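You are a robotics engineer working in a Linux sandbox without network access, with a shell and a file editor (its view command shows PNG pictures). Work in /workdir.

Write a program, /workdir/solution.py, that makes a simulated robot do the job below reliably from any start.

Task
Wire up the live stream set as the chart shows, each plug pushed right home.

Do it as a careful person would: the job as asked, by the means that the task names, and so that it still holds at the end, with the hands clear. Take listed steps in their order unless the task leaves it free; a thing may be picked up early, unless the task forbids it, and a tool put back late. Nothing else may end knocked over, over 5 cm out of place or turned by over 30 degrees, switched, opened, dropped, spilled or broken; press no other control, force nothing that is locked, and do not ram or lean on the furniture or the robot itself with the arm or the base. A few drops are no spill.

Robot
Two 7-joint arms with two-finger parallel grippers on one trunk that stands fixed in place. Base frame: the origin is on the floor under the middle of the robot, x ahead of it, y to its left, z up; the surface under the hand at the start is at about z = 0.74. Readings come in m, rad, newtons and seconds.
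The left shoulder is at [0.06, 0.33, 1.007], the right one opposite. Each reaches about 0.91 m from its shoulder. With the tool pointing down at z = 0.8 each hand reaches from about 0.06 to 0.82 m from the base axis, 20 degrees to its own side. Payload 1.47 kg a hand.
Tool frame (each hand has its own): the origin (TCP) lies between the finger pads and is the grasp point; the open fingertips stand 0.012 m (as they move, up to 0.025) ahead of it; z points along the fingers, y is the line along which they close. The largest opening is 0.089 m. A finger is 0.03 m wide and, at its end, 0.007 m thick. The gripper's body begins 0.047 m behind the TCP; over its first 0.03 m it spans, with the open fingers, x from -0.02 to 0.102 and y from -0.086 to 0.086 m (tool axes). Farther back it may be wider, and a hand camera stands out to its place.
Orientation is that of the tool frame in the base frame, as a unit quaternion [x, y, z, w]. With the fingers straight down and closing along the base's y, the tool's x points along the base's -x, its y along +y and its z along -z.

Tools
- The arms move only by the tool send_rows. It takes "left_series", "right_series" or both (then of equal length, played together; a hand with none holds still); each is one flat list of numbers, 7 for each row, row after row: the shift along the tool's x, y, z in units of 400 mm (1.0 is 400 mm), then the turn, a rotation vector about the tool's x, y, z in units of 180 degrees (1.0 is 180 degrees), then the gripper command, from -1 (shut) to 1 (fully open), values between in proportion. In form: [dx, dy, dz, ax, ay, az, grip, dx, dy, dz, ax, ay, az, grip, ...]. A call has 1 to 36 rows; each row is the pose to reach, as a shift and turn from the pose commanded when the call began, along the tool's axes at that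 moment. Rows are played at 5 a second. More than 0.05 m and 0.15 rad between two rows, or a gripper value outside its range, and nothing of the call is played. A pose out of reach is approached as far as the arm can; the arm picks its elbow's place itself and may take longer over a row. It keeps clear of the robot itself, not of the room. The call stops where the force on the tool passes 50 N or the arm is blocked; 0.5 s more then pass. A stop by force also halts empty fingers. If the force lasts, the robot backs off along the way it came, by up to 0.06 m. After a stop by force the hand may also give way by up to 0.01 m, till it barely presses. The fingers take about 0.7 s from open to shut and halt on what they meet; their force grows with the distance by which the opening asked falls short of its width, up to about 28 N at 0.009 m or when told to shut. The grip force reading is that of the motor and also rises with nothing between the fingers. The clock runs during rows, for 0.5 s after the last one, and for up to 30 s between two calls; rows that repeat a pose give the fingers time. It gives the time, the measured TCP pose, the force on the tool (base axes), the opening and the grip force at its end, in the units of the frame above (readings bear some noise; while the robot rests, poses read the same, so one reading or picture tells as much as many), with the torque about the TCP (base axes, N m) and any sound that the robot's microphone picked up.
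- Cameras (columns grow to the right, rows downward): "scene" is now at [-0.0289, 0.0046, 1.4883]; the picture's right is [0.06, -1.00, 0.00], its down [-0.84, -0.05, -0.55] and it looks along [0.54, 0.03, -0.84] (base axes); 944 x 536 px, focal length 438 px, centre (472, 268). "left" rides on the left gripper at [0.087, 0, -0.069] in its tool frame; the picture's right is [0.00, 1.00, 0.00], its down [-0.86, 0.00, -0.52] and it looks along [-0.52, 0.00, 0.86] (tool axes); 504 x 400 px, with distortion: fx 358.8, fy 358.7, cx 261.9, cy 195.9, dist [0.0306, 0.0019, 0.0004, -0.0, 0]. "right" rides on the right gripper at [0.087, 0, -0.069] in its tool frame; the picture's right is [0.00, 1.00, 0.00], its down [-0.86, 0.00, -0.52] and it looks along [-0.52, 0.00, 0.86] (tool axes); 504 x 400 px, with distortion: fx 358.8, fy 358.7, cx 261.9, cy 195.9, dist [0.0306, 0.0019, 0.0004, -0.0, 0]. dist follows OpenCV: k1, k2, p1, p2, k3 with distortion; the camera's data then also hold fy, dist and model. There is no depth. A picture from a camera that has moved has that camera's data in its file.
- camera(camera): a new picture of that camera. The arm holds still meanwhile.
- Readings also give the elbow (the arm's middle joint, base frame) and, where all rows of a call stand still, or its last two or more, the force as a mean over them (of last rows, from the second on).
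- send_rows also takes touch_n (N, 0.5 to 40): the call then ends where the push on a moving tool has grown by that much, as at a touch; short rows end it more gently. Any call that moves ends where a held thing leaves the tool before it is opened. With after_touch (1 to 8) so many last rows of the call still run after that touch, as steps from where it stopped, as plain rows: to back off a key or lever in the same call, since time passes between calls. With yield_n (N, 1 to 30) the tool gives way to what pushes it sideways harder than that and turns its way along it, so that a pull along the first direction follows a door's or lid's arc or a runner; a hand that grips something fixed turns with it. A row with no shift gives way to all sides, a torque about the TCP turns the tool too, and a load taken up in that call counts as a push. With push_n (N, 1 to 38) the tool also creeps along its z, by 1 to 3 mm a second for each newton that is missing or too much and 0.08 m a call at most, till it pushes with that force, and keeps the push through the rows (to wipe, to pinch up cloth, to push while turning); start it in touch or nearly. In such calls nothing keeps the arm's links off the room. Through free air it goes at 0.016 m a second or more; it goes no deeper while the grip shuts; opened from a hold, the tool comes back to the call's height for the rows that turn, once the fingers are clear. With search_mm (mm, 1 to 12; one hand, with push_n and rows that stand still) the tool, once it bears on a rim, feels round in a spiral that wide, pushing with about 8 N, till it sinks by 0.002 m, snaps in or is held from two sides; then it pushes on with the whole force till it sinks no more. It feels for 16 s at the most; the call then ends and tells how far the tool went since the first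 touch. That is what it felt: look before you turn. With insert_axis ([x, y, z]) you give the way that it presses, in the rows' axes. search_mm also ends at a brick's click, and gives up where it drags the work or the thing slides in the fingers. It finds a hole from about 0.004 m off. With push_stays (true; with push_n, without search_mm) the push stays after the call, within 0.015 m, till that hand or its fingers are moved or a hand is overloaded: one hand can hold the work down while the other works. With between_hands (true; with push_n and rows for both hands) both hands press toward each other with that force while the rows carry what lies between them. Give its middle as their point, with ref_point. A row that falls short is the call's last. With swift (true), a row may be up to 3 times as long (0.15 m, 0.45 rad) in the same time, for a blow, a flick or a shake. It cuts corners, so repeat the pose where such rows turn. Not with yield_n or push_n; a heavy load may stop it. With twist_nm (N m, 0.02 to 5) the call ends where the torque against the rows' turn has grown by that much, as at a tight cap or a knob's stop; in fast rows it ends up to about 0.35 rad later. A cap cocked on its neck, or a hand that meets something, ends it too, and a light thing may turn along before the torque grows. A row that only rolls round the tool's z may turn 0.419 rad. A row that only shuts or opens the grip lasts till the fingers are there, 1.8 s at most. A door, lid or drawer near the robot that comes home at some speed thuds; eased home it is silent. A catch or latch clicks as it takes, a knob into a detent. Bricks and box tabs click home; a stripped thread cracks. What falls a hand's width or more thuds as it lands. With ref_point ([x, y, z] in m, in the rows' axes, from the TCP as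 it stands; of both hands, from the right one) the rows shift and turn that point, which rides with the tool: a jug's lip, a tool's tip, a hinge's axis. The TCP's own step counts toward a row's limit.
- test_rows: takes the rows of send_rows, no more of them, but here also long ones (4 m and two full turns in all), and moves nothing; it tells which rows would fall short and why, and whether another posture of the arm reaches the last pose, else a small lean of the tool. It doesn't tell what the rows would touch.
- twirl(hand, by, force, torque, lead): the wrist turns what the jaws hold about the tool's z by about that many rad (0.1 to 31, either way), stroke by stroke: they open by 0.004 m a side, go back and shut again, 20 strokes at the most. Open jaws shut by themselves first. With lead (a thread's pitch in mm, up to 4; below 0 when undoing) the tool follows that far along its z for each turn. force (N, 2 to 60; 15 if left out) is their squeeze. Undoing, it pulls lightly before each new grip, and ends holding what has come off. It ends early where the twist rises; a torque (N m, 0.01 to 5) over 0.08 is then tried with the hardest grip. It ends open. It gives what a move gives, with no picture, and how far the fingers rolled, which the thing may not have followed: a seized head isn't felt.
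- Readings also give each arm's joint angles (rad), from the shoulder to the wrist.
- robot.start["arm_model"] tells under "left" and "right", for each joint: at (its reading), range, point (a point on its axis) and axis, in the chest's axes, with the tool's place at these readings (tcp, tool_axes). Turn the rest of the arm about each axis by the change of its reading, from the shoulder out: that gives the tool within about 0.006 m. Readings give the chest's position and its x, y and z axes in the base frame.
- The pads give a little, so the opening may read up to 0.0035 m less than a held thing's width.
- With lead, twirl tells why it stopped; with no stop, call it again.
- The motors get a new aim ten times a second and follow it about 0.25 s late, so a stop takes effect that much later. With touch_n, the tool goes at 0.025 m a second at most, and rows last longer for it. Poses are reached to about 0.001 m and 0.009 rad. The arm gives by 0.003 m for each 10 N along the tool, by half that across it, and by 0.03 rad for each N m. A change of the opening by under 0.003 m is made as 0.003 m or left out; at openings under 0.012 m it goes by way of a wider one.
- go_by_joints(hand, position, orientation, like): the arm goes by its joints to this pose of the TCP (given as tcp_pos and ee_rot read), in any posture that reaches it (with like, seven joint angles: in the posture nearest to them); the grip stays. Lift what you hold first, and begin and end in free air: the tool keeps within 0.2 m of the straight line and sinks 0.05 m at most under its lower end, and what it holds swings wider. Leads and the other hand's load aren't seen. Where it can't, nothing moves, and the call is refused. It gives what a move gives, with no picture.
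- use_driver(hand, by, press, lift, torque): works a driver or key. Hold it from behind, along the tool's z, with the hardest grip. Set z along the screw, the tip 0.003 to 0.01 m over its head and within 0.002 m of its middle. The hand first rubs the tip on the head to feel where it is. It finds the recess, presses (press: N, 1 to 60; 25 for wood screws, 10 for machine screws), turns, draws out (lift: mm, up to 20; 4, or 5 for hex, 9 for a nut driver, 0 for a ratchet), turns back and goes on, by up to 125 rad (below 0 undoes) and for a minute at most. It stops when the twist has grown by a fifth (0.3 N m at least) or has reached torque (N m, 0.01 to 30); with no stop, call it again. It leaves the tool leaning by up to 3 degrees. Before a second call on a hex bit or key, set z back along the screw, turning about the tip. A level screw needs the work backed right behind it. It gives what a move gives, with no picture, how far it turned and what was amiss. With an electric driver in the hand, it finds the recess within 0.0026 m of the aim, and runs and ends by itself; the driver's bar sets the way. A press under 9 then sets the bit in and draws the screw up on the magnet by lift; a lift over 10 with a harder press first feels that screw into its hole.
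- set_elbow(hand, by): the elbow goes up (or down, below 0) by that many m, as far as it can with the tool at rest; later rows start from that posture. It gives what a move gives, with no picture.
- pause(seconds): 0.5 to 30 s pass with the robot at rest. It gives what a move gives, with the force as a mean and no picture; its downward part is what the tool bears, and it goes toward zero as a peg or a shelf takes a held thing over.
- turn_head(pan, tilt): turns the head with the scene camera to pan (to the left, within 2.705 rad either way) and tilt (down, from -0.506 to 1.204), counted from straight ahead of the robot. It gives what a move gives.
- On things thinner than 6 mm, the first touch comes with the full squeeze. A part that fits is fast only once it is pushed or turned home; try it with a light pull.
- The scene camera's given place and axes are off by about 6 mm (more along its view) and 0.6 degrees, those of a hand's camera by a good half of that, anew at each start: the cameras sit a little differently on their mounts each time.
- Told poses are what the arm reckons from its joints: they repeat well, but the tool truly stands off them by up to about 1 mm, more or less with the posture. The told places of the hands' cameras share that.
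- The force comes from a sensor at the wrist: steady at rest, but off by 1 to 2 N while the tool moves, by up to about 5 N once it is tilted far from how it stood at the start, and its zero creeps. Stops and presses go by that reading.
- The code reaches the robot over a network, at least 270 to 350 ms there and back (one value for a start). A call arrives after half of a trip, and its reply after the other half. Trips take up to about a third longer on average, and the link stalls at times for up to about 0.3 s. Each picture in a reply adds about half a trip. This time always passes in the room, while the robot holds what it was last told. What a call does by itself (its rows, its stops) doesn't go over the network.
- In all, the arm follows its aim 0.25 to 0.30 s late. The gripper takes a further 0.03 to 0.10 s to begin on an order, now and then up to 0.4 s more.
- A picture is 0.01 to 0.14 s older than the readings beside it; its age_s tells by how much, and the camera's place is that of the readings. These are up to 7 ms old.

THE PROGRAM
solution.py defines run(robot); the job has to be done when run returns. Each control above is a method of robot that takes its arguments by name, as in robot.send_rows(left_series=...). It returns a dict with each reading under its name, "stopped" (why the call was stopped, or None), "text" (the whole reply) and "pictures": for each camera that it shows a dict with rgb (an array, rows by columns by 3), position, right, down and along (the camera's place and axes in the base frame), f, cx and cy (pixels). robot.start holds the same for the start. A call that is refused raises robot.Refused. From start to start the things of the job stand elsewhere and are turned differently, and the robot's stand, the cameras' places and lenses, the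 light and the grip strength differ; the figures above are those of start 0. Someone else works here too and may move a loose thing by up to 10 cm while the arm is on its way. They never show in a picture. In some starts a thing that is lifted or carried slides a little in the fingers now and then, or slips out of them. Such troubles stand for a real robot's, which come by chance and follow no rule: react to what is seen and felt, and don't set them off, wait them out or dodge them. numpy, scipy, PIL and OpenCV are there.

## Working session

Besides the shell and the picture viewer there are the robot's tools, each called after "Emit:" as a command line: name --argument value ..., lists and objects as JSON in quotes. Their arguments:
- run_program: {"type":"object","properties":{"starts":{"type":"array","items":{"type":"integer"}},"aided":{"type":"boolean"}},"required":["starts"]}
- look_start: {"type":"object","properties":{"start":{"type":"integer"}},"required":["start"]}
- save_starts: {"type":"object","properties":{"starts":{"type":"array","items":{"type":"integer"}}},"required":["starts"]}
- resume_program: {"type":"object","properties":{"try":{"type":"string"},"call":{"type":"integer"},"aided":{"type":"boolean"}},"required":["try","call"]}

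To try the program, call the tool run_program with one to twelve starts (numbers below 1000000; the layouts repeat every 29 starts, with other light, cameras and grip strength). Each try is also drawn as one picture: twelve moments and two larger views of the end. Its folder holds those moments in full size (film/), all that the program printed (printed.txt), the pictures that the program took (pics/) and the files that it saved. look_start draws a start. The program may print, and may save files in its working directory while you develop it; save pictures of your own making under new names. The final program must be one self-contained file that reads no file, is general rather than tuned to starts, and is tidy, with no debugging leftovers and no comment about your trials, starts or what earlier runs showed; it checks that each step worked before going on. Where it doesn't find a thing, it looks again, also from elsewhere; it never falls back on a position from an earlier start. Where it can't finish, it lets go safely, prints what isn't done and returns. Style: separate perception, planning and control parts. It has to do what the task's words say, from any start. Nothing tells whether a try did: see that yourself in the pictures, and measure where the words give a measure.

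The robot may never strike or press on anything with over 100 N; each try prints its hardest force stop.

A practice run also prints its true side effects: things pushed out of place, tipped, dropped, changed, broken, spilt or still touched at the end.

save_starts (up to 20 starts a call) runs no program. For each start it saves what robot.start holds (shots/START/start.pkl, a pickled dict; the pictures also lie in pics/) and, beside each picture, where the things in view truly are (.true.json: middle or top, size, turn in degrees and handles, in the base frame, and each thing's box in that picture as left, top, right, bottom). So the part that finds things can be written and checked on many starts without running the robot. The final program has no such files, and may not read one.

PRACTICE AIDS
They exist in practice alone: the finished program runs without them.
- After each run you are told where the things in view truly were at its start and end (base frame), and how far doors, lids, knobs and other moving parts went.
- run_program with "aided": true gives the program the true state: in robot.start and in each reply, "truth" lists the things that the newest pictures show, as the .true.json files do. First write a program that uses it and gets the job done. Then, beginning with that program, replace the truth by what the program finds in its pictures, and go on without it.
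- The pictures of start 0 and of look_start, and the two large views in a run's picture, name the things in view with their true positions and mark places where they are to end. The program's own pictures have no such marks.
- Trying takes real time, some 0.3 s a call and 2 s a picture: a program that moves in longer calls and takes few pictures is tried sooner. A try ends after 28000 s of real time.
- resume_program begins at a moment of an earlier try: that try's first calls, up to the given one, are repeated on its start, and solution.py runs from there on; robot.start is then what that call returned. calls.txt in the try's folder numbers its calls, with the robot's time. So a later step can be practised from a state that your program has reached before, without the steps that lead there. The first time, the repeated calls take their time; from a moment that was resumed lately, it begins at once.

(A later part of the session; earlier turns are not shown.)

```bash
cd /workdir; cat src/p2_devices.py src/p3_plugs.py
```

```text
# =============================================================================
# Perception: devices
# =============================================================================

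DRAWING_STEP = 0.25 * MM
DRAWING_HEIGHTS = (74 * MM, -6 * MM)
SEARCH_YAWS = np.arange(-30, 31, 10) * DEG


@lru_cache(maxsize=None)
def lettering(text, bold):
    sheet = Image.new("L", (60 * len(text) + 40, 100))
    ImageDraw.Draw(sheet).text((10, 5), text, fill=255, font=ImageFont.load_default(64), stroke_width=2 * bold)
    return np.asarray(sheet.crop(sheet.getbbox()), np.float32) / 255


def front_grid(kind, step, margin):
    """Places on a drawing of a device's front: to the right of its middle, and above the table."""
    count = int((kind.width / 2 + margin) / step)
    return np.meshgrid(np.arange(-count, count + 1) * step, np.arange(*DRAWING_HEIGHTS, -step))


@lru_cache(maxsize=None)
def front_drawing(kind, step, blur, margin):
    """How a device's front looks, in colours relative to the table top."""
    right, height = front_grid(kind, DRAWING_STEP, margin)
    colour = np.array(kind.colour)
    ink = 0.8 if colour.max() < 0.4 else 0.2
    drawing = np.ones(right.shape + (3,)) * colour

    def paint(cover, shade):
        drawing[:] += cover[..., None] * (shade - drawing)

    def write(text, bold, middle, level, size):
        letters = lettering(text, bold)
        column = ((right - middle) / (size[0] * MM) + 0.5) * letters.shape[1] - 0.5
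        row = ((level - height) / (size[1] * MM) + 0.5) * letters.shape[0] - 0.5
        paint(map_coordinates(letters, [row, column], order=1), ink)

    paint(height > FRONT_TOP, 1.2 * colour)
    paint((height < FRONT_BOTTOM) | (abs(right) > kind.width / 2 - 1 * MM), 0.7)
    write(kind.name.upper(), False, 0.0, NAME_HEIGHT, (kind.name_width_mm, 7.8))
    for socket in kind.sockets:
        across, up = abs(right - socket.offset), abs(height - SOCKET_HEIGHT)
        half = np.array([socket.kind.pin_width, socket.kind.pin_height]) / 2 + HOLE_MARGIN
        write(socket.label, True, socket.offset, LABEL_HEIGHT, socket.label_size)
        paint((across < PLATE_SIZE[0] / 2) & (up < PLATE_SIZE[1] / 2), 0.78 if min(colour) > 0.8 else 0.88)
        paint(np.hypot(across, up) < half[0] if socket.kind.is_round else (across < half[0]) & (up < half[1]), 0.12)
    drawing = cv2.GaussianBlur(drawing.astype(np.float32), (0, 0), blur / DRAWING_STEP)
    wanted_right, wanted_height = front_grid(kind, step, margin)
    pixels = np.stack([wanted_right - right[0, 0], height[0, 0] - wanted_height], axis=-1) / DRAWING_STEP
    return cv2.remap(drawing, pixels.astype(np.float32), None, cv2.INTER_LINEAR, borderMode=cv2.BORDER_REPLICATE)


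def detail(image, scale):
    """An image less its slow shading."""
    return image - cv2.GaussianBlur(image, (0, 0), scale)


def likeness(image, pattern):
    """Correlation with a pattern at each place, marked down where the image is much fainter than the pattern."""
    rows, columns = pattern.shape
    pattern = pattern - pattern.mean()
    product = cv2.matchTemplate(image, pattern, cv2.TM_CCORR) / pattern.size
    power = cv2.boxFilter(image * image, -1, (columns, rows), anchor=(0, 0))[:len(product), :product.shape[1]]
    return product / (pattern.std() * np.sqrt(power + 0.1 * pattern.var()))


def search_front(view, kind, middle, reach, yaws, step):
    """The best matches (score, device) for a front within reach (ahead, sideways) of a place."""
    image = view.rgb
    pixel = np.linalg.norm(np.r_[middle, TABLE_Z] - view.pose.pos) / view.focal[0]
    drawing = front_drawing(kind, step, round(max(0.9 * pixel, 0.6 * step), 4), -3 * MM)
    if step > 1.5 * pixel:
        image = cv2.GaussianBlur(image, (0, 0), 0.5 * step / pixel)
    tint, pattern = drawing.mean(axis=(0, 1)), detail(drawing.mean(axis=2), 8 * MM / step)
    spare = int(16 * MM / step)
    count = int((reach[1] + kind.width / 2) / step)
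    right, height = np.meshgrid(np.arange(-count, count + 1) * step,
                                DRAWING_HEIGHTS[0] - np.arange(-spare, len(drawing) + spare) * step)
    rows, columns = drawing.shape[:2]
    matches = []
    for yaw in yaws:
        depth_reach = reach[0] + reach[1] * abs(np.sin(yaw))
        for ahead in np.arange(-depth_reach, depth_reach + 0.01, 0.02):
            plane = Device(kind, *(middle + ahead * heading(yaw)[:2]), yaw)
            strip = view.sample(image, plane.front_point(right, height))
            score = likeness(detail(strip.mean(axis=2), 8 * MM / step), pattern)
            seen = cv2.boxFilter(strip, -1, (columns, rows), anchor=(0, 0))[:score.shape[0], :score.shape[1]]
            ratio = np.log((seen + 0.02) / (tint + 0.02))
            score -= 3 * ratio.std(axis=2) + 0.5 * np.maximum(abs(ratio.mean(axis=2)) - 0.25, 0)
            row, column = np.unravel_index(score.argmax(), score.shape)
            point = plane.front_point(right[0, column + columns // 2], SOCKET_HEIGHT + (spare - row) * step)
            x, y, _ = view.at_height(point, TABLE_Z + SOCKET_HEIGHT)
            if abs(x - middle[0]) < reach[0] + 0.02:
                matches.append((float(score[row, column]), Device(kind, x, y, yaw)))
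    matches.sort(key=lambda match: -match[0])
    distinct = []
    for score, device in matches:
        if all(np.hypot(device.x - other.x, device.y - other.y) > 0.04 for _, other in distinct):
            distinct.append((score, device))
    return distinct[:3]


def find_devices(view):
    """The rough poses of the devices that a view of the whole table shows, by name."""
    choices = [[match for match in search_front(view, kind, np.array([0.64, 0.0]), (0.16, 0.62), SEARCH_YAWS, 2.5 * MM)
                if match[0] > 0.15] + [(0.0, None)] for kind in DEVICES.values()]

    def merit(matches):
        found = [device for _, device in matches if device]
        overlap = any(np.hypot(a.x - b.x, a.y - b.y) < 0.4 * (a.kind.width + b.kind.width)
                      for a, b in permutations(found, 2))
        return -1.0 if overlap else sum(score for score, _ in matches)
    return {device.kind.name: device for _, device in max(product(*choices), key=merit) if device}


def scene_correction(view, rough, exact):
    """The change to a camera's pose that makes it see the devices where they were measured."""
    seen, true = (np.array([devices[name].front_point(0.0, SOCKET_HEIGHT) for name in rough])
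                  for devices in (rough, exact))
    return robust_fit(lambda trial: (view.project(true, view.pose.nudged(trial)) - view.project(seen)).ravel(),
                      np.zeros(6), np.r_[[6 * MM] * 3, [0.6 * DEG] * 3], noise=1.0)


@dataclass(frozen=True)
class Mark:
    """A patch of a front that can be matched; its precision (across, up) is in mm."""
    name: str
    place: tuple
    half_size: tuple
    precision: tuple
    mix: tuple = (1.0, 1.0, 1.0)


def front_marks(kind):
    marks = []
    for socket in kind.sockets:
        marks.append(Mark(socket.label, (socket.offset, SOCKET_HEIGHT),
                          (socket.kind.pin_width / 2 + 3.5 * MM, 6.5 * MM), (0.1, 0.12)))
        marks.append(Mark("label " + socket.label, (socket.offset, LABEL_HEIGHT),
                          (socket.label_size[0] / 2 * MM + 2 * MM, 7 * MM), (0.5, 0.3)))
    quarter = kind.name_width_mm / 4 * MM
    hue = tuple(np.subtract(kind.colour, np.mean(kind.colour)))
    for side in (-1, 1):
        marks.append(Mark(f"name {side}", (side * quarter, NAME_HEIGHT), (quarter + 1 * MM, 5.5 * MM), (2.0, 0.25)))
        if np.linalg.norm(hue) > 0.1:
            marks.append(Mark(f"corner {side}", (side * (kind.width / 2 - 3 * MM), FRONT_BOTTOM + 3 * MM),
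                              (8 * MM, 8 * MM), (1.0, 0.5), hue))
    return marks


def partial_likeness(image, seen, pattern, known):
    """Correlation with a pattern at each place, over the pixels that both show; 0 where too few do."""
    image, pattern = image - image.mean(), pattern - pattern[known > 0].mean()

    def total(values, weights):
        return cv2.matchTemplate(values * seen, weights * known, cv2.TM_CCORR)
    count = total(1, 1) + 1e-6
    image_mean, pattern_mean = total(image, 1) / count, total(1, pattern) / count
    image_power = total(image ** 2, 1) / count - image_mean ** 2
    pattern_power = total(1, pattern ** 2) / count - pattern_mean ** 2
    product = total(image, pattern) / count - image_mean * pattern_mean
    enough = (count > 0.35 * known.sum()) & (pattern_power > 0.5 * pattern[known > 0].var())
    return enough * product / np.sqrt(np.maximum(image_power * pattern_power, 1e-14))


def best_shift(score, least):
    """How far (across, down) from the middle of a map its peak is, or None if that is weak or at the rim."""
    row, column = np.unravel_index(score.argmax(), score.shape)
    rows, columns = score.shape
    if score[row, column] < least or not (0 < row < rows - 1 and 0 < column < columns - 1):
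        return None
    return np.array([column - columns // 2 + peak_offset(score[row, column - 1:column + 2]),
                     row - rows // 2 + peak_offset(score[row - 1:row + 2, column])])


def bare(view, points):
    """1 at the points that neither a finger nor a lead hides, else 0."""
    return np.floor(view.sample(view.uncovered, points) + 0.01)


def bare_detail(view, points):
    """What a view shows at a grid of points, less the slow shading of the bare ones; and which ones are bare."""
    known = cv2.erode(bare(view, points), np.ones((5, 5)))
    image = np.log(view.sample(view.grey, points) + 0.15)
    shading, weight = (cv2.GaussianBlur(values, (0, 0), 6) for values in (image * known, known))
    return image - shading / (weight + 1e-6), known


def match_marks(view, device, reach):
    """Where the marks of a front are really seen: (mark, a point on its sight line)."""
    step = 0.5 * MM
    pixel = np.linalg.norm(device.front_point(0.0, SOCKET_HEIGHT) - view.pose.pos) / view.focal[0]
    drawing = front_drawing(device.kind, step, round(max(1.1 * pixel, 0.4 * MM), 4), 6 * MM)
    right, height = front_grid(device.kind, step, 6 * MM)
    spare = int(reach / step)
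    found = []
    for mark in front_marks(device.kind):
        columns = np.flatnonzero(abs(right[0] - mark.place[0]) <= mark.half_size[0])
        rows = np.flatnonzero(abs(height[:, 0] - mark.place[1]) <= mark.half_size[1])
        points = device.front_point(*np.meshgrid(
            right[0, columns[0]] + np.arange(-spare, len(columns) + spare) * step,
            height[rows[0], 0] - np.arange(-spare, len(rows) + spare) * step))
        mix = np.float32(mark.mix)
        pattern = drawing[np.ix_(rows, columns)] @ mix
        shift = best_shift(partial_likeness(view.sample(view.rgb, points) @ mix, bare(view, points),
                                            pattern, np.ones_like(pattern)), 0.6)
        if shift is not None:
            found.append((mark, device.front_point(*(mark.place + shift * step * [1, -1]))))
    return found


def peak_offset(values):
    bend = values[0] - 2 * values[1] + values[2]
    return float(0.5 * (values[0] - values[2]) / bend) if bend < -1e-9 else 0.0


def refine_front(view, device, reaches, yaw_spread=8 * DEG):
    """The exact pose of a front from a near view, and the names of the marks that agree with it.

    The device is None when too little of the front is recognised.
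    """
    first = np.array([device.x, device.y, device.yaw])
    for reach in reaches:
        found = match_marks(view, device, reach)
        if len(found) < 2:
            return None, set()
        rays = np.array([point for _, point in found]) - view.pose.pos
        places = np.array([mark.place for mark, _ in found])
        precision = np.array([mark.precision for mark, _ in found])

        def misses(trial):
            plane = Pose(np.r_[trial[:2], TABLE_Z], turn(trial[2]))
            eye, ray = plane.to_inner(view.pose.pos), rays @ plane.axes
            hits = eye - ray * eye[0] / ray[:, :1]
            return (hits[:, 1:] * [-1, 1] - places) / MM

        pose = np.array([device.x, device.y, device.yaw])
        for slack in (reach / MM / 4, 0.0):
            pose = robust_fit(lambda trial: (misses(trial) / (precision + slack)).ravel(), pose,
                              np.array([0.02, 0.02, yaw_spread]), noise=1.0, expected=first)
        device = Device(device.kind, *pose)
    agreeing = {mark.name for (mark, _), miss in zip(found, abs(misses(pose)) - 2 * precision) if miss.max() < 0.6}
    return (device, agreeing) if len(agreeing) >= 2 else (None, set())


def measure_device(view, expected, reach):
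    """The exact pose of a device that a near view shows within reach of where it is expected, or None."""
    def guesses():
        yield expected, (8 * MM, 4 * MM, 2.5 * MM)
        yield expected, (16 * MM, 8 * MM, 4 * MM, 2.5 * MM)
        matches = search_front(view, expected.kind, np.array([expected.x, expected.y]), (reach, reach),
                               expected.yaw + SEARCH_YAWS[1:-1] * 0.7, 1.5 * MM)
        yield from ((device, (8 * MM, 4 * MM, 2.5 * MM)) for score, device in matches if score > 0.1)
    fits = (refine_front(view, guess, reaches) for guess, reaches in guesses())
    return next((device for device, marks in fits if len(marks) >= 3), None)


def track_front(before, now, device, label, leftward):
    """Where a device stands in a near view, from where it stood in an earlier one; None if that can't be seen.

    Lettering repeats itself, so it is only looked for about as far leftward as the plug in this socket has gone.
    """
    step, spare, offset = 0.5 * MM, 9, device.kind.socket(label).offset
    half = device.kind.width / 2 + 2 * MM
    columns = np.arange(max(-half, offset - 0.06) / step - spare, min(half, offset + 0.06) / step + spare)
    grid = np.meshgrid(columns * step, np.arange(FRONT_TOP, 0.0, -step))
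    pattern = bare_detail(before, device.front_point(*grid)[:, spare:-spare])
    if pattern[1].mean() < 0.04:
        return None
    aheads = np.arange(-8, 21) * step
    score = np.vstack([partial_likeness(*bare_detail(now, device.moved(ahead, leftward).front_point(*grid)), *pattern)
                       for ahead in aheads])
    shift = best_shift(score, 0.5)
    trace("  creep", round(float(score.max()), 2), round(float(pattern[1].mean()), 2))
    return None if shift is None else device.moved(aheads.mean() + step * shift[1], leftward - step * shift[0])


def has_moved(before, now, device):
    """Whether two views from the same place differ over much of a device."""
    points = device.frame.to_outer(np.vstack([box_points(box.T, [count] * 3)
                                              for box, count in zip(device.boxes, (7, 4, 4))]))
    change = abs(cv2.GaussianBlur(now.rgb - before.rgb, (0, 0), 2.5)).max(axis=2)
    share = np.mean(read_pixels(change, now.project(points)) > 0.15)
    trace("  changed", device.kind.name, round(share, 2))
    return share > 0.15


# =============================================================================
# Perception: leads and plugs
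# =============================================================================

@dataclass(frozen=True, eq=False)
class Plug:
    lead: str
    kind: PlugKind
    pose: Pose

    @property
    def middle(self):
        return self.pose.to_outer([-self.kind.length / 2, 0.0, 0.0])

    @property
    def tail(self):
        return self.pose.to_outer([-self.kind.length - SLEEVE_LENGTH, 0.0, 0.0])

    def at(self, pose):
        return Plug(self.lead, self.kind, pose)

    def corners(self, margin):
        """The corners of a box about its body and sleeve."""
        kind = self.kind
        half = np.array([kind.width, kind.height]) / 2 + margin
        return self.pose.to_outer(box_corners((-kind.length - SLEEVE_LENGTH, margin), *zip(-half, half)))


@lru_cache(maxsize=None)
def plug_pattern(kind, yaw, step):
    """Weights for a plug seen from above, centred on its body: positive on it, negative around it."""
    local = table_grid((0, 0), [kind.length / 2 + 20 * MM] * 2, step, 0.0) @ turn(yaw)
    along, across = local[..., 0], abs(local[..., 1])
    beside, beyond = across - kind.width / 2, abs(along) - kind.length / 2
    body = (beside < -0.5 * MM) & (beyond < -0.5 * MM)
    tail = (along < 0) & (beyond > 0) & (beyond < 18 * MM)
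    parts = ((body, 0.42), (tail & (across < 1.6 * MM), 0.08),
             ((beyond < 0) & (beside > 1.5 * MM) & (beside < 5 * MM), -0.22),
             (tail & (beyond > 4 * MM) & (across > 5 * MM) & (across < 9 * MM), -0.12),
             ((along > 0) & (beyond > 4 * MM) & (beyond < 14 * MM) & (across < 5 * MM), -0.16))
    return sum(part * weight / part.sum() for part, weight in parts).astype(np.float32)


def search_plugs(view, lead, kind, middle, reach, step):
    """Plugs of one lead and kind that lie within reach of a place: (score, plug). A clear plug scores near 1."""
    grid = table_grid(middle, np.add(reach, 0.03), step, TABLE_Z + kind.height / 2)
    own = np.clip(view.sample(view.cover[lead], grid) / 0.3 - 1, -1, 1)
    others = view.sample(view.any_lead(but=lead), grid)
    known = (view.sample(view.unhidden, grid) > 0.5) & ((others < 0.3) | (own > 0))
    signs = np.where(known, own, -0.2).astype(np.float32)
    yaws = np.arange(-180, 180, 10) * DEG
    scores = np.array([cv2.filter2D(signs, -1, plug_pattern(kind, yaw, step)) for yaw in yaws])
    best = scores.max(axis=0)
    found = []
    while best.max() > 0.4 and len(found) < 4:
        place = np.unravel_index(best.argmax(), best.shape)
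        around = scores[(slice(None), *place)]
        index = around.argmax()
        yaw = yaws[index] + 10 * DEG * peak_offset(around.take([index - 1, index, index + 1], mode="wrap"))
        found.append((float(best[place]), Plug(lead, kind, Pose(grid[place], turn(yaw)).ahead(kind.length / 2))))
        for taken in (grid[place], grid[place] - 0.015 * heading(yaw)):
            best[np.linalg.norm(grid - taken, axis=-1) < 0.018] = 0
    return found


def find_plugs(view, lead, kinds, middle, reach, step):
    """The plugs of a lead that lie within reach of a place, each as the kind that suits it best; best first."""
    matches = [match for kind in kinds for match in search_plugs(view, lead, kind, middle, reach, step)]
    distinct = []
    for score, plug in sorted(matches, key=lambda match: -match[0]):
        if all(np.linalg.norm(plug.middle - other.middle) > 0.02 for _, other in distinct):
            distinct.append((score, plug))
    return distinct


def crowding(view, plug):
    """The share of the room for the fingers at a plug that other leads take up."""
    room = plug.pose.to_outer(table_grid((-0.018, 0.0), (0.019, plug.kind.width / 2 + 0.011), 1.5 * MM, 0.0))
    return float(np.mean(view.sample(view.any_lead(but=plug.lead), room) > 0.25))


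@lru_cache(maxsize=None)
def plug_parts(kind):
    """The body and the sleeve as convex shapes: (corners, radius of the rounding about them)."""
    angles = np.arange(24) * np.pi / 12

    def ring(x, radius):
        return np.c_[np.full(24, x), radius * np.cos(angles), radius * np.sin(angles)]

    ends = (-kind.rounding, kind.rounding - kind.length)
    half_width, half_height = kind.width / 2 - kind.rounding, kind.height / 2 - kind.rounding
    if kind.is_round:
        body = np.vstack([ring(x, half_width) for x in ends])
    else:
        body = np.array([(x, y * half_width, z * half_height) for x in ends for y in (-1, 1) for z in (-1, 1)])
    sleeve = np.vstack([ring(-kind.length, SLEEVE_RADII[0]), ring(-kind.length - SLEEVE_LENGTH, SLEEVE_RADII[1])])
    return (body, kind.rounding), (sleeve, 0.0)


def plug_outline(view, kind, pose):
    """Points along a plug's outline: their place in the plug, the way out in the picture, and the rounding in pixels."""
    points, outward, rounding = [], [], []
    for corners, radius in plug_parts(kind):
        pixels = view.project(pose.to_outer(corners)).astype(np.float32)
        hull = cv2.convexHull(pixels, returnPoints=False).ravel()
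        for a, b in zip(hull, np.roll(hull, -1)):
            side = pixels[b] - pixels[a]
            count = int(np.clip(np.linalg.norm(side) / 3, 1, 12))
            points += [corners[a] + (corners[b] - corners[a]) * (i + 0.5) / count for i in range(count)]
            outward += [unit(np.array([side[1], -side[0]]))] * count
            rounding += [radius] * count
    depth = view.pose.to_inner(pose.to_outer(points))[:, 2]
    return np.array(points), np.array(outward), np.array(rounding) * view.focal[0] / depth


def fit_plug(views, plug, spread_mm, spread_deg, reaches=(8, 4, 2.5)):
    """A plug as its outline in some views places it, and the share of the outline that fits in the worst.

    The spreads tell how far it may be from where it is expected, along and about its own axes.
    """
    lead, kind, expected = plug.lead, plug.kind, plug.pose
    change = np.zeros(7)                 # the last unknown is how much blur swells the outline
    spread = np.r_[np.multiply(spread_mm, MM), np.multiply(spread_deg, DEG), 0.3]
    for reach in reaches:
        pose, traced = expected.nudged(change[:6]), []
        for view in views:
            points, outward, rounding = plug_outline(view, kind, pose)
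            pixels = view.project(pose.to_outer(points)) + rounding[:, None] * outward
            edges, rise = find_edges(-cv2.GaussianBlur(view.tint[lead], (0, 0), 0.7), pixels, outward, reach)
            inside, outside = (read_pixels(view.cover[lead], edges + side * outward) for side in (-2.5, 3))
            clear = view.sees(edges, 4) & (rise > 0.01) & (inside > 0.5) & (outside < 0.5)
            traced.append((view, points[clear], outward[clear],
                           edges[clear] - (rounding[:, None] * outward)[clear], len(points)))

        def misses_by_view(trial):
            pose = expected.nudged(trial[:6])
            return [((view.project(pose.to_outer(points)) - edges) * outward).sum(axis=1) + trial[6]
                    for view, points, outward, edges, _ in traced]
        change = robust_fit(lambda trial: np.concatenate(misses_by_view(trial)), change, spread, noise=reach / 5)
    fitting = min(np.sum(abs(misses) < 1.0) / count for misses, (*_, count) in zip(misses_by_view(change), traced))
    return plug.at(expected.nudged(change[:6])), fitting


def measure_plug(views, rough, kinds):
    """A loose plug from some near views, or None. One that nearly lies flat is taken to do so."""
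    fits = []
    for kind in kinds:
        flat = Pose(np.r_[rough.middle[:2], TABLE_Z + kind.height / 2], turn(rough.pose.yaw)).ahead(kind.length / 2)
        lying, _ = fit_plug(views, Plug(rough.lead, kind, flat), (4, 4, 0.01), (0.01, 0.01, 10))
        free, fitting = fit_plug(views, lying, (4, 4, 4), (0.01 if kind.is_round else 8, 10, 10))
        change = lying.pose.change_to(free.pose)
        trace("  measure", kind.name, round(fitting, 2), mm(free.middle - lying.middle), deg(change[3:]))
        is_flat = free.middle[2] - lying.middle[2] < 2.2 * MM and abs(change[4]) < 5.5 * DEG
        fits.append((fitting, lying if is_flat else free))
    fitting, plug = max(fits, key=lambda fit: fit[0])
    return plug if fitting > 0.25 else None


def lead_votes(view, plug):
    """For each lead, 1 where a view shows it, -1 where it plainly isn't, and 0 where it may be hidden.

    The plug itself doesn't count as a part of its lead.
    """
    own = np.zeros(view.grey.shape, np.uint8)
    for corners, radius in plug_parts(plug.kind):
        outline = cv2.convexHull(view.project(plug.pose.to_outer(corners)).round().astype(np.int32))
        cv2.fillConvexPoly(own, outline, 1)
        cv2.polylines(own, [outline], True, 1, thickness=7 + int(4 * radius / MM))
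    empty = (view.any_lead() < 0.45) & (own == 0)
    return {lead: (np.float32((cover > 0.45) & ((own == 0) | (lead != plug.lead))) - empty) * view.unhidden
            for lead, cover in view.cover.items()}


def cord_tops(views, plug, reach):
    """For each lead, points on the upper side of its cord about a plug: where the views agree that it is."""
    votes = [lead_votes(view, plug) for view in views]
    grid = table_grid(plug.middle, (reach, reach), 1 * MM, TABLE_Z)
    heights = {lead: np.zeros(grid.shape[:2]) for lead in LEAD_COLOURS}
    for height in np.arange(2, 40, 2.5) * MM:
        pixels = [np.clip(view.project(grid + height * UP), -9, 9999).astype(np.float32) for view in views]
        for lead in LEAD_COLOURS:
            cast = np.array([cv2.remap(vote[lead], at, None, cv2.INTER_LINEAR) for vote, at in zip(votes, pixels)])
            agreed = (cast.min(axis=0) > -0.5) & ((cast > 0.5).sum(axis=0) >= (1 if height < 3 * MM else 2))
            heights[lead][agreed] = height
    return {lead: (grid + top[..., None] * UP)[top > 0] for lead, top in heights.items()}


def follow_cord(plug, tops):
    """Poses along a plug's own cord, each pointing toward the plug, for as far as the cord is seen."""
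    place, way, lost = plug.tail, -heading(plug.pose.yaw), 0
    seen = [place]
    while lost < 4 and len(seen) < 22:
        ahead = place + 9 * MM * way
        near = tops[np.linalg.norm((tops - ahead)[:, :2], axis=1) < 7 * MM]
        lost = 0 if len(near) > 15 else lost + 1
        if not lost:
            ahead = near.mean(axis=0)
            way = unit(way + unit((ahead - place) * [1, 1, 0]))
            seen.append(ahead)
        place = ahead
    return [Pose(np.r_[here[:2], TABLE_Z], turn(np.arctan2(*(nearer - farther)[1::-1])))
            for nearer, here, farther in zip(seen, seen[1:], seen[2:])]


def measure_held(view, expected, pitch_spread_deg):
    """A plug between the fingers, or None. One view can't tell its height from its place, so the height is kept."""
    plug, fitting = fit_plug([view], expected, (3, 0.3, 0.05), (0.01, pitch_spread_deg, 1))
    trace("  held", round(fitting, 2), mm(expected.pose.change_to(plug.pose)[:3]), deg(expected.pose.change_to(plug.pose)[3:]))
    return plug if fitting > 0.2 else None


def measure_gap(view, seated, expected_gap, least_fitting):
    """How far a plug in a socket is from being home, or None if too little of its outline is seen there."""
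    plug, fitting = fit_plug([view], seated.at(seated.pose.ahead(-expected_gap)), (3, 1, 0.2), (1, 3, 2))
    trace("  gap fit", round(fitting, 2), mm(seated.pose.change_to(plug.pose)[:3]), deg(seated.pose.change_to(plug.pose)[3:]))
    return -seated.pose.to_inner(plug.pose.pos)[0] if fitting > least_fitting else None
```

```bash
cd /workdir; cat src/p4_planning.py; cat dev/hooks.py dev/build.py
```

```text
# =============================================================================
# Planning
#
# A hand's pose has its origin at the TCP, x where a held plug points and z up the wrist.
# =============================================================================

TRAVEL_Z = TABLE_Z + 0.082 + FINGER_LENGTH       # the finger ends then pass over the devices' bases
CAMERA_IN_HAND = np.array([-0.087, 0.0, 0.069])
PLUG_LOOKS = ((-0.125, 0.0, 0.19), (-0.055, 0.045, 0.18), (-0.055, -0.045, 0.18))    # of the camera, from a plug
LEANS = (0.0, 8 * DEG, 15 * DEG)                 # leaning the fingers forward lengthens the reach
TILTS = (-5 * DEG, 30 * DEG)                     # how far a hand may follow a plug that points up or down
SKEWS = np.array([0, 10, -10, 20, -20, 30, -30]) * DEG      # of the fingers, against a plug
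FIRM_SETBACKS = (5 * MM, 8 * MM, 11 * MM)        # of the fingers' front edges, behind a plug's shoulder
LOOSE_SETBACKS = tuple(np.array([0, -6, -12, -18, 17, 23, 29]) * MM)
TAUT_SPAN = 0.22                                 # between sockets farther apart, a cord has little slack
HAND_MARGIN = 5 * MM                             # the least room between the two hands
AIM_OFFSETS = np.array([(0, 0), (0, 1.5), (0, -1.5), (1.5, 0), (-1.5, 0), (0, 3), (1.8, 1.8), (-1.8, 1.8),
                        (1.8, -1.8), (-1.8, -1.8)]) * MM


def hand_for(place):
    return "left" if place[1] > 0 else "right"


def level_hand(place, yaw=0.0):
    return Pose(np.array(place, float), turn(yaw))


def parking_pose(hand):
    return level_hand([0.30, 0.50 * SIDE[hand], 0.98], 65 * DEG * SIDE[hand])


def raised(pose):
    return pose.shifted(UP * max(TRAVEL_Z - pose.pos[2], 0.0))


@lru_cache(maxsize=None)
def hand_points(opening):
    """Points on the outside of a hand: its fingers, its body, its camera and its wrist."""
    fingers = [box_points(box, (4, 2, 3)) * MM * [-1, side, 1] + [0, side * opening / 2, -FINGER_LENGTH]
               for box in FINGER_BOXES for side in (1, -1)]
    half_width = max(0.042 + opening / 2, 0.052)
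    body = box_points(((-0.02, 0.02), (-half_width, half_width), (0.047, 0.12)), (3, 9, 6))
    camera = box_points(((-0.11, -0.07), (-0.016, 0.016), (0.055, 0.1)), (4, 3, 4))
    strut = np.linspace((-0.1, 0.0, 0.11), (-0.045, 0.0, 0.135), 5)
    wrist = [np.interp(height, (0.08, 0.16), (0.035, 0.047)) * heading(yaw) + height * UP
             for yaw in np.arange(18) * 20 * DEG for height in np.linspace(0.08, 0.3, 12)]
    return np.vstack([*fingers, body, camera, strut, wrist])


def clearance(pose, opening, devices):
    points = pose.to_outer(hand_points(round(opening, 3)))
    return min((device.distance(points) for device in devices), default=np.inf)


def kept_clear(pose, devices):
    """A pose, drawn back toward the robot as far as it takes to keep the open hand off the devices."""
    while clearance(pose, MAX_OPENING, devices) < 8 * MM:
        pose = pose.shifted([-5 * MM, 0.0, 0.0])
    return pose


def hand_angles(hand, pose):
    """Yaw, pitch and roll, with the yaw in the range that this wrist can turn through."""
    angles = Rotation.from_matrix(pose.axes).as_euler("ZYX")
    middle = 80 * DEG * SIDE[hand]
    return np.r_[middle + wrap(angles[0] - middle), angles[1:]]


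def interpolate(hand, poses, step, turn_step=0.12):
    """The poses after the first, with as many between them as the steps call for."""
    path = []
    for start, end in zip(poses, poses[1:]):
        first, shift = hand_angles(hand, start), end.pos - start.pos
        swing = hand_angles(hand, end) - first
        count = int(max(np.linalg.norm(shift) / step, np.linalg.norm(swing) / turn_step)) + 1
        path += [Pose(start.pos + share * shift, turn(*(first + share * swing)))
                 for share in np.arange(1, count + 1) / count]
    return path


def route(hand, start, goal, devices):
    """Waypoints: up, across in front of the devices, and down."""
    across = interpolate(hand, [raised(start), raised(goal)], 0.038, 0.115)[:-1]
    return [raised(start), *(kept_clear(pose, devices) for pose in across), raised(goal), goal]


def plug_look_pose(place, offset, devices):
    camera = np.r_[place[:2], TABLE_Z] + offset
    return kept_clear(level_hand(camera - CAMERA_IN_HAND), devices)


def front_look_pose(place, yaw, distance, devices):
    """Where an open hand sees a front from, a distance before a place on it."""
    return kept_clear(raised(level_hand(place, yaw).ahead(-distance)), devices)


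def pair_up(links, plugs, devices):
    """Give each of a lead's loose plugs one of its empty sockets, so that the cord needn't cross itself."""
    count = min(len(links), len(plugs))

    def travel(order):
        return sum(np.sum((devices[link.device].seat(link.label).pos - plug.middle) ** 2)
                   for link, plug in zip(order, plugs))
    return list(zip(min(permutations(links, count), key=travel), plugs))


def cord_course(first, second):
    """About where the cord comes to lie between two plugs: a curve that leaves both straight back."""
    share = np.linspace(0, 1, 40)[:, None]
    for pull in np.arange(0.02, 0.3, 0.01):
        a, b, c, d = first.tail, first.tail - pull * first.pose.axes[:, 0], second.tail - pull * second.pose.axes[:, 0], second.tail
        course = (1 - share) ** 3 * a + 3 * share * (1 - share) * ((1 - share) * b + share * c) + share ** 3 * d
        if np.linalg.norm(np.diff(course, axis=0), axis=1).sum() > CORD_LENGTH:
            break
    return course


def burying(first, second, loose):
    """About how many loose plugs of other leads the cord between two plugs would come to cover."""
    course = cord_course(first, second)
    distances = [np.linalg.norm((course - plug.middle)[:, :2], axis=1).min() for plug in loose if plug.lead != first.lead]
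    return float(np.exp(-(np.array(distances) / 0.028) ** 2).sum())


def fencing(first, second, errands):
    """How badly the cord between two plugs would hinder others by hanging taut across them, from 0 to 1.

    The errands are pairs of a loose plug and the seat that it belongs in. It is worst for one that has to get out.
    """
    right, left = sorted((first.pose.pos[1], second.pose.pos[1]))
    fenced = [0.5 if right < seat.pos[1] < left else 1.0 for plug, seat in errands
              if plug.lead != first.lead and right - 0.03 < plug.middle[1] < left + 0.03]
    return max(fenced, default=0.0) if left - right > TAUT_SPAN else 0.0


@dataclass(frozen=True, eq=False)
class Grasp:
    pose: Pose               # of the hand
    opening: float           # with which the fingers go down
    hold: Pose               # the plug in the hand's frame, once the fingers have squared it up
    cost: float
    free: bool               # no other cord is in the fingers' way
    firm: bool               # fit to push the plug home with

    def hand_at(self, plug_pose):
        return plug_pose @ self.hold.inverse()


def finger_room(cords, width, needed):
    """The best gap for one finger beside a thing: (cost, gap, whether no cord is in its way).

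    The cords are points seen from the middle of the fingers' ends, with y toward this finger. A lead that is off
    the table is held by a socket, and pressing on it would lever its plug out: the cost of that is infinite.
    """
    along, out, height = abs(cords[:, 0]), cords[:, 1] - width / 2, cords[:, 2]
    options = []
    for spare, cost in ((5 * MM, 0.0), (3.5 * MM, 0.3), (2.5 * MM, 0.8), (1.7 * MM, 1.5)):
        gap = needed + spare
        at_end = (along < FINGER_WIDTH / 2 + 1.5 * MM) & (out < gap + FINGER_THICKNESS + 1.5 * MM)
        at_joint = (along < 9 * MM) & (out < gap + 16 * MM) & (height > 10 * MM)
        blocking = height[(at_end | at_joint) & (out > -width / 2) & (height > -1.5 * MM)]
        harmful = np.sum(blocking > 16 * MM) >= 5
        options.append((np.inf if harmful else cost + 0.5 * len(blocking), gap, len(blocking) < 5))
    return min(options)


def pinch(ends, width, skew, cords, lead):
    """How the fingers fit about a piece of a lead: (the hand's pose, its opening, a cost, whether they are free)."""
    own = ends.to_inner(cords[lead])
    local = np.vstack([own[abs(own[:, 1]) > width / 2 + 3 * MM],
                       *(ends.to_inner(points) for other, points in cords.items() if other != lead)])
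    needed = FINGER_WIDTH / 2 * np.tan(abs(skew)) + width / 2 * (1 / np.cos(skew) - 1)
    (left_cost, left, left_free), (right_cost, right, right_free) = (
        finger_room(local * [1, side, 1], width, needed) for side in (1, -1))
    pose = ends.ahead(0.0, (left - right) / 2, FINGER_LENGTH)
    return pose, width + left + right, left_cost + right_cost, left_free and right_free


def body_grasps(plug, cords, lean):
    """All ways to take a plug by its body. The hand tilts with a plug that doesn't lie level."""
    pitch = -np.arcsin(plug.pose.axes[2, 0])
    tilt = np.clip(pitch, *TILTS)
    for skew, setback, lift in product(SKEWS, FIRM_SETBACKS + LOOSE_SETBACKS, (1.5 * MM, 4.8 * MM)):
        behind = setback + FINGER_WIDTH / 2
        spot = Pose(plug.pose.to_outer([-behind, 0.0, 0.0]), turn(plug.pose.yaw + skew, tilt - lean))
        lowest = TABLE_Z + lift + abs(np.sin(tilt - lean)) * FINGER_WIDTH / 2
        depth = min((spot.pos[2] - lowest) / np.cos(tilt - lean), 6.5 * MM)      # of the fingers' ends, past its axis
        if depth > (0.5 * MM if plug.kind.is_round else -1.5 * MM):
            ends = spot.ahead(0.0, 0.0, -depth)
            pose, opening, cost, free = pinch(ends, plug.kind.width, skew, cords, plug.lead)
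            hold = ends.ahead(0.0, 0.0, FINGER_LENGTH).inverse() @ Pose(spot.pos, turn(ends.yaw, pitch)).ahead(behind)
            cost += abs(skew) / (8 * DEG) + abs(setback - FIRM_SETBACKS[0]) / (4 * MM) + lift / (1.5 * MM)
            held = min(depth / np.tan(lean + 0.01) if plug.kind.is_round else np.inf, FINGER_WIDTH / 2)
            held += min(plug.kind.length - behind, FINGER_WIDTH / 2)
            firm = free and setback in FIRM_SETBACKS and abs(pitch - tilt) < 10 * DEG and held > 9 * MM
            yield Grasp(pose, opening, hold, cost, free, firm)


def cord_grasps(plug, cords):
    """All ways to take a plug by its cord, which is reckoned to pull straight."""
    pieces = follow_cord(plug, cords[plug.lead])
    steps = np.diff([pose.pos[:2] for pose in (plug.pose, *pieces)], axis=0)
    for piece, behind in list(zip(pieces, np.cumsum(np.linalg.norm(steps, axis=1))))[1:]:
        pose, opening, cost, free = pinch(piece.ahead(0.0, 0.0, 0.5 * MM), CORD_WIDTH + 3 * MM, 0.0, cords, plug.lead)
        hold = level_hand([behind, 0.0, plug.kind.height / 2 - FINGER_LENGTH])
        yield Grasp(pose, opening, hold, cost + (behind - plug.kind.length / 2) / (6 * MM), free, False)


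def shortlist(grasps, devices):
    """The best of some grasps for each turn of the wrist, as far as they keep off the devices; best first."""
    chosen = []
    for grasp in sorted(grasps, key=lambda grasp: (not grasp.free, grasp.cost)):
        if (grasp.cost < np.inf and all(abs(wrap(grasp.pose.yaw - other.pose.yaw)) > 8 * DEG for other in chosen)
                and clearance(grasp.pose, grasp.opening, devices) > 3 * MM):
            chosen.append(grasp)
    return chosen


def firm_grasps(plug, cords, devices, lean):
    return shortlist((grasp for grasp in body_grasps(plug, cords, lean) if grasp.firm), devices)


def loose_grasps(plug, cords, devices, by_cord):
    """Ways to take a plug that will do to move it, with the hand either way round."""
    grasps = [*cord_grasps(plug, cords), *(() if by_cord else body_grasps(plug, cords, 0.0))]
    about = Pose(np.zeros(3), turn(np.pi))
    grasps += [replace(grasp, pose=grasp.pose @ about, hold=about @ grasp.hold, cost=grasp.cost + 4) for grasp in grasps]
    return shortlist((replace(grasp, firm=False) for grasp in grasps), devices)


def socket_grasp(kind, plug_pose, lean):
    """The way to take a plug that sticks in its socket."""
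    ends = plug_pose.ahead(-FIRM_SETBACKS[0] - FINGER_WIDTH / 2, 0.0, -5 * MM).pos
    pose = Pose(ends, turn(plug_pose.yaw, -lean)).ahead(0.0, 0.0, FINGER_LENGTH)
    return Grasp(pose, kind.width + 0.012, pose.inverse() @ plug_pose, 0.0, True, True)


def resting_places(view, plug, grasp, seat, devices, anchor=None):
    """Poses for a held plug on a free part of the table, pointing at its socket; best first.

    The anchor is the lead's other plug, if that sits in a socket and mustn't be tugged at.
    """
    hand = grasp.hold.inverse().pos
    tether = CORD_LENGTH - 0.02 - max(abs(hand[0]) - plug.kind.length - SLEEVE_LENGTH, 0.0)
    room = np.vstack([table_grid(middle, reach, 2 * MM, 0.0)
                      for middle, reach in (((-0.015, 0.0), (0.033, 0.028)), (hand, (0.02, 0.028)))])
    others, places = view.any_lead(but=plug.lead), []
    for ahead, left in product(np.arange(0.04, 0.23, 0.02), np.arange(-0.10, 0.101, 0.02)):
        spot = seat.ahead(-plug.kind.pin_length - ahead, left).pos
        pose = Pose(np.r_[spot[:2], TABLE_Z + plug.kind.height / 2], seat.axes)
        points = pose.to_outer(room)
        slack = anchor is None or np.linalg.norm(raised(grasp.hand_at(pose)).pos - anchor.tail) < tether
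        if slack and min(device.distance(points) for device in devices) > 0.015:
            taken = np.mean([view.sample(others, points + height * UP) > 0.25 for height in (0.0, 0.02)])
            places.append((np.hypot(ahead - 0.07, left) + 5 * taken, pose))
    return [pose for _, pose in sorted(places, key=lambda place: place[0])]


def over_table(pose):
    """A hand's pose at the height where its fingers just clear the table, also once they have opened a little."""
    return pose.shifted((TABLE_Z + 3 * MM - pose.to_outer(hand_points(0.02))[:, 2].min()) * UP)


def spare_reach(hand, pose):
    """About how much farther than to this pose an arm can stretch, from where its wrist would be."""
    x, y, z = pose.to_inner(SHOULDER[hand]) - 0.247 * UP
    return 0.635 - np.hypot(np.hypot(x, y) - 0.076, z)


def pressing_poses(hand, device, label):
    """Ways to set the shut fingers on a device's top, leaning in from the hand's own side: (cost, pose).

    The nearer they are to the line on which the plug is pushed, the less the device can swing round.
    """
    kind, fingers = device.kind, hand_points(0.0)[hand_points(0.0)[:, 2] < -0.02]
    edge = kind.width / 2 - 10 * MM
    spots = box_points(((10 * MM, kind.depth - 0.02), (-edge, edge), (FRONT_TOP, FRONT_TOP)), (5, 7, 1))
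    for bearing, lean, spin in product((90, 100, 110, 120, 130), (25, 40, 55, 62, 70), range(0, 151, 15)):
        tilt = Rotation.from_rotvec(lean * DEG * heading((bearing * SIDE[hand] + 90) * DEG))
        axes = tilt.as_matrix() @ turn(spin * DEG * SIDE[hand])
        ends = fingers @ axes.T
        lowest = ends[ends[:, 2] < ends[:, 2].min() + 2 * MM].mean(axis=0)
        for spot in spots:
            off_line = abs(spot[1] + kind.socket(label).offset)
            pose = Pose(device.frame.to_outer(spot) - lowest, axes)
            spare = spare_reach(hand, pose)
            if spare > 0:
                yield (off_line / 0.04 + abs(spot[0] - kind.depth / 2) / 0.06 + lean / 60 + spin / 180
                       + max(0.035 - spare, 0.0) / (8 * MM)), pose


def waiting_pose(hand, device, devices):
    """Where a hand waits that is to hold a device: before the row, well to its own side of the other hand."""
    aside = max(device.y * SIDE[hand] + 0.32, 0.0)
    return level_hand([min(other.x for other in devices) - 0.10, aside * SIDE[hand], 0.90], 45 * DEG * SIDE[hand])


def approaches(hand, start, pose):
    """Ways to a pose on a device: from the start to a place before it, one beside it, one just over it, and onto it."""
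    hover = pose.shifted(0.012 * UP)
    for beside in (hover.shifted([-0.02, 0.05 * SIDE[hand], 0.013]), hover.ahead(0.0, 0.0, 0.07)):
        yield [start, beside.shifted([-0.08, 0.0, 0.015]), beside, hover, pose]


def steadying_ways(hand, start, device, label, devices, other_hand):
    """Ways to poses in which a hand can hold a device down, clear of the points of the other hand; best first."""
    neighbours, other_hand = [other for other in devices if other is not device], KDTree(other_hand)

    def room(pose):
        return other_hand.query(pose.to_outer(hand_points(0.0)), distance_upper_bound=0.05)[0].min()

    def fits(pose):
        points = pose.to_outer(hand_points(0.0))
        return (points[:, 2].min() > TABLE_Z + 0.055 and points[:, 0].max() < device.x + device.kind.depth
                and device.distance(points + 6 * MM * UP) > 4.5 * MM and clearance(pose, 0.0, neighbours) > 0.012)

    def is_free(way):
        return all(room(step) > HAND_MARGIN and clearance(step, 0.0, devices) > 6 * MM
                   for step in interpolate(hand, way[:-1], 0.015))
    options = [(cost + max(0.03 - room(pose), 0.0) / (6 * MM), pose)
               for cost, pose in pressing_poses(hand, device, label) if fits(pose) and room(pose) > HAND_MARGIN]
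    offered = []
    for _, pose in sorted(options, key=lambda option: option[0]):
        if all(np.linalg.norm(pose.change_to(other)[3:]) > 12 * DEG for other in offered):
            for way in islice(filter(is_free, approaches(hand, start, pose)), 1):
                offered.append(pose)
                yield way


def arm_give(hand, place):
    """How far an arm gives for each newton, as a matrix: most in the direction in which it swings sideways."""
    reach = place - SHOULDER[hand]
    axes = turn(np.arctan2(reach[1], reach[0]))
    return axes @ np.diag([0.42, 0.85, 0.3]) @ axes.T * MM


@dataclass(frozen=True)
class Effort:
    """How a plug is pushed."""
    forces: tuple            # the next one is used after each stroke that gains little
    bearing: float           # a downward force on the plug, with which its device clings better to the table
    rocking: float           # as a share of the full swing
    creep: float             # how far the device may give way


GENTLE = Effort((9.0, 11.0), 0.0, 1.0, 0.8 * MM)
BEARING_DOWN = Effort((11.0, 14.0, 17.0, 20.0), 12.0, 1.0, 3 * MM)
STEADIED = Effort((14.0, 18.0, 22.0, 26.0, 26.0), 0.0, 0.5, 5 * MM)
UNSTEADIED = Effort((11.0, 14.0, 17.0), 12.0, 1.0, 8 * MM)


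def stroke(kind, start, load, advance, swings, rocking):
    """Poses of a plug that is pushed on while it is rocked, which eases it in before its device slides away.

    The push builds up at once by the load (a shift), and goes on evenly by the advance.
    """
    swing = rocking * np.array([0.195, 0.0, 0.0] if kind.is_round else [0.0, 0.06, 0.0])
    pivot, rows = 3.5 * MM, 8 * swings
    return [start.shifted(load * min(row / 3, 1.0)).ahead(pivot + advance * row / rows)
            .nudged(np.r_[0.0, 0.0, 0.0, swing * np.sin(row * np.pi / 4)]).ahead(-pivot)
            for row in range(1, rows + 1)]


def rocked_poses(kind, plug_pose, rocking=1.0):
    """The farthest poses that pushing a plug home calls for."""
    return stroke(kind, plug_pose.ahead(8 * MM), 0.0, 0.0, 1, rocking)[1::4]


def has_entered(kind, gap):
    return gap < kind.pin_length - 1.5 * MM


def stays_in(kind, gap):
    return gap < kind.pin_length - 4.5 * MM


# ---- dev hooks
import pickle as _pickle, time as _time
np.set_printoptions(suppress=True, linewidth=200)
_LOG = {'f': None, 'n': 0, 't': 0.0, 'truth': None}
def mm(v): return np.round(np.asarray(v, float) * 1000, 1).tolist()
def deg(v): return np.round(np.asarray(v, float) / DEG, 1).tolist()
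def dev(d): return None if d is None else (mm(d.x), mm(d.y), deg(d.yaw))
def trace(*a):
    if _LOG['f'] is None: _LOG['f'] = open('log.txt', 'w')
    _LOG['f'].write(' '.join(str(x) for x in a) + '\n'); _LOG['f'].flush()
def trace_reply(arm, goal, reply):
    _LOG['t'] = reply['time']
    extra = [(k, v) for k, v in reply.items() if not k.startswith(('left', 'right', 'chest', 'head', 'text', 'pict', 'time', 'truth', 'stops')) and v is not None]
    extra += [(k, v) for k, v in reply.items() if 'reach' in k]
    e = goal.change_to(arm.pose)
    trace('      .', arm.name[0], reply['time'], mm(arm.pose.pos), deg(hand_angles(arm.name, arm.pose)), 'err', mm(e[:3]), deg(np.linalg.norm(e[3:])), 'F', np.round(arm.force @ arm.pose.axes, 1).tolist(), 'w', mm(arm.opening), 'J', np.round(reply[arm.name + '_joint angles'], 1).tolist(), str(extra)[:230] if extra else '')
def trace_view(name, view, arm):
    _LOG['n'] += 1
    trace('      view', _LOG['n'], name)
    rgb = np.clip(view.rgb * 150, 0, 255).round().astype(np.uint8)
    _pickle.dump(dict(name=name, png=cv2.imencode('.png', rgb)[1], pos=view.pose.pos, axes=view.pose.axes, focal=view.focal, centre=view.centre, dist=view.distortion,
                      hand=arm and (arm.pose.pos, arm.pose.axes), opening=arm and arm.opening), open('view_%03d.pkl' % _LOG['n'], 'wb'))
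def trace_grasp(link, arm, plug, grasp, place, cords):
    trace('  grasp', link, arm.name, 'firm' if grasp.firm else 'LOOSE' if grasp.free else 'BLOCKED', 'cost %.1f' % grasp.cost, 'open', mm(grasp.opening), 'angles', deg(hand_angles(arm.name, grasp.pose)), 'hold', mm(grasp.hold.pos), 'place', place and mm(place.pos))
    _pickle.dump(dict(lead=plug.lead, kind=plug.kind.name, plug=(plug.pose.pos, plug.pose.axes), hand=(grasp.pose.pos, grasp.pose.axes), opening=grasp.opening, cords=np.vstack(list(cords.values()))), open('grasp_%03d.pkl' % _LOG['n'], 'wb'))
def trace_hold(link, helper, device, roll, pose, taken):
    hp = pose.to_outer(hand_points(0.0)); f = hp[hand_points(0.0)[:, 2] < 0]
    trace('  hold', link, helper.name, 'roll', round(roll, 2), 'spot', mm(device.frame.to_inner(f[f[:, 2].argmin()])[:2]), 'z', np.round(pose.axes[:, 2], 2), 'cam', np.round(-pose.axes[:, 0], 2), 'room', mm(KDTree(taken).query(hp)[0].min()))
import sys,glob,re
src=''.join(open(f).read() for f in sorted(glob.glob('/workdir/src/p*.py')))
if len(sys.argv)>1 and sys.argv[1]=='final':
    src=''.join(l for l in src.splitlines(True) if not re.match(r'\s*trace(_\w+)?\(',l))
else:
    src+=open('/workdir/dev/hooks.py').read()
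compile(src,'solution.py','exec')
open('/workdir/solution.py','w').write(src); print(len(src.splitlines()),'lines')
```

```bash
cd /workdir; grep -n "NEXT\|SETBACK\|DOWN\|hold " runs/026_start127/log.txt | cut -c1-200; cat dev/seg.sh; sed -n 60,130p runs/026_start127/calls.txt | cut -c1-150
```

```text
52:NEXT purple lead to mixer MIC
62:  grasp purple lead to mixer MIC left firm cost 1.0 open 25.0 angles [16.6, -0.0, -0.0] hold [20.0, 0.0, -19.0] place None
83:  DOWN
115:NEXT purple lead to microphone OUT
125:  grasp purple lead to microphone OUT left firm cost 1.0 open 25.0 angles [15.9, 0.0, -0.0] hold [20.0, 0.0, -19.0] place None
146:  DOWN
201:  DOWN
261:  DOWN
331:  DOWN
366:  DOWN
409:NEXT blue lead to charger PHONE
420:  grasp blue lead to charger PHONE left firm cost 1.0 open 28.0 angles [8.3, 0.0, 0.0] hold [20.0, 0.0, -21.4] place None
474:NEXT blue lead to phone dock POWER
484:  grasp blue lead to phone dock POWER right firm cost 1.0 open 24.0 angles [-16.8, 0.0, 0.0] hold [20.0, 0.0, -21.7] place None
515:  DOWN
545:NEXT yellow lead to charger LAMP
556:  grasp yellow lead to charger LAMP right firm cost 1.0 open 23.0 angles [6.6, 0.0, 0.0] hold [20.0, 0.0, -20.0] place None
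600:NEXT yellow lead to ring light POWER
610:  grasp yellow lead to ring light POWER right firm cost 1.0 open 23.0 angles [-74.7, 0.0, 0.0] hold [20.0, 0.0, -20.0] place None
647:NEXT red lead to charger SOUND
658:  grasp red lead to charger SOUND left firm cost 1.0 open 28.0 angles [0.2, 0.0, 0.0] hold [20.0, 0.0, -21.4] place None
695:  DOWN
715:NEXT red lead to mixer POWER
725:  grasp red lead to mixer POWER left firm cost 1.0 open 24.0 angles [4.7, -0.0, -0.0] hold [20.0, 0.0, -21.7] place None
769:NEXT green lead to mixer LIVE
779:  grasp green lead to mixer LIVE left LOOSE cost 8.7 open 17.0 angles [11.7, 0.0, 0.0] hold [65.8, 0.0, -19.0] place [529.6, 201.4, 746.0]
788:SETBACK ['green lead to mixer LIVE'] the plug had to be laid out first
800:NEXT green lead to mixer LIVE
810:  grasp green lead to mixer LIVE left firm cost 1.0 open 22.0 angles [9.1, 0.0, 0.0] hold [20.0, -0.0, -20.5] place None
849:NEXT green lead to phone dock AUDIO
859:  grasp green lead to phone dock AUDIO right LOOSE cost 7.1 open 17.0 angles [-34.0, 0.0, 0.0] hold [56.2, 0.0, -19.0] place [603.4, -56.7, 746.0]
868:SETBACK ['green lead to phone dock AUDIO'] the plug had to be laid out first
893:NEXT green lead to phone dock AUDIO
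903:  grasp green lead to phone dock AUDIO right firm cost 3.0 open 27.5 angles [-28.0, 16.9, 0.0] hold [23.0, 0.0, -19.3] place None
#!/bin/bash
# seg.sh RUN START 'from-regex' [nth] [lines]
f=/workdir/runs/$(printf %03d $1)_start$2/log.txt
awk -v pat="$3" -v n=${4:-1} '$0 ~ pat {c++} c>=n' $f | grep -v 'rank\|  loose\|  creep\|changed\|  measure' | sed 's/^      //' | cut -c1-${W:-230} | head -${5:-80}
60 122.4 s send_rows
61 122.7 s camera
62 123.4 s test_rows
63 126.5 s send_rows
64 128.7 s send_rows
65 130.4 s send_rows
66 130.7 s camera
67 133.4 s send_rows
68 133.7 s camera
69 136.7 s send_rows
70 136.9 s camera
71 139.5 s send_rows
72 145.2 s send_rows
73 145.5 s camera
74 151.5 s send_rows
75 151.8 s camera
76 157.7 s send_rows
77 158.1 s camera
78 164.2 s send_rows
79 164.6 s camera
80 166.1 s send_rows
81 168.4 s go_by_joints
82 168.7 s test_rows
83 169.1 s test_rows
84 169.5 s test_rows
85 173.9 s send_rows
86 179.6 s send_rows
87 179.9 s camera
88 185.9 s send_rows
89 186.2 s camera
90 192.2 s send_rows
91 192.5 s camera
92 194.1 s send_rows
93 196.6 s send_rows
94 198.0 s send_rows
95 200.1 s send_rows
96 200.4 s camera
97 201.0 s test_rows
98 203.5 s send_rows
99 205.8 s send_rows
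100 207.4 s send_rows
101 207.8 s camera
102 213.6 s send_rows
103 213.9 s camera
104 219.9 s send_rows
105 220.2 s camera
106 221.7 s send_rows
107 224.7 s go_by_joints
108 225.1 s test_rows
109 225.4 s test_rows
110 225.9 s test_rows
111 231.0 s send_rows
112 236.7 s send_rows
113 237.1 s camera
114 243.0 s send_rows
115 243.3 s camera
116 249.2 s send_rows
117 249.6 s camera
118 255.6 s send_rows
119 255.9 s camera
120 261.8 s send_rows
121 262.1 s camera
122 268.0 s send_rows
123 268.6 s camera
124 270.2 s send_rows
125 271.9 s send_rows
126 273.4 s send_rows
127 275.4 s send_rows
128 275.8 s camera
129 276.4 s test_rows
130 278.7 s send_rows
```

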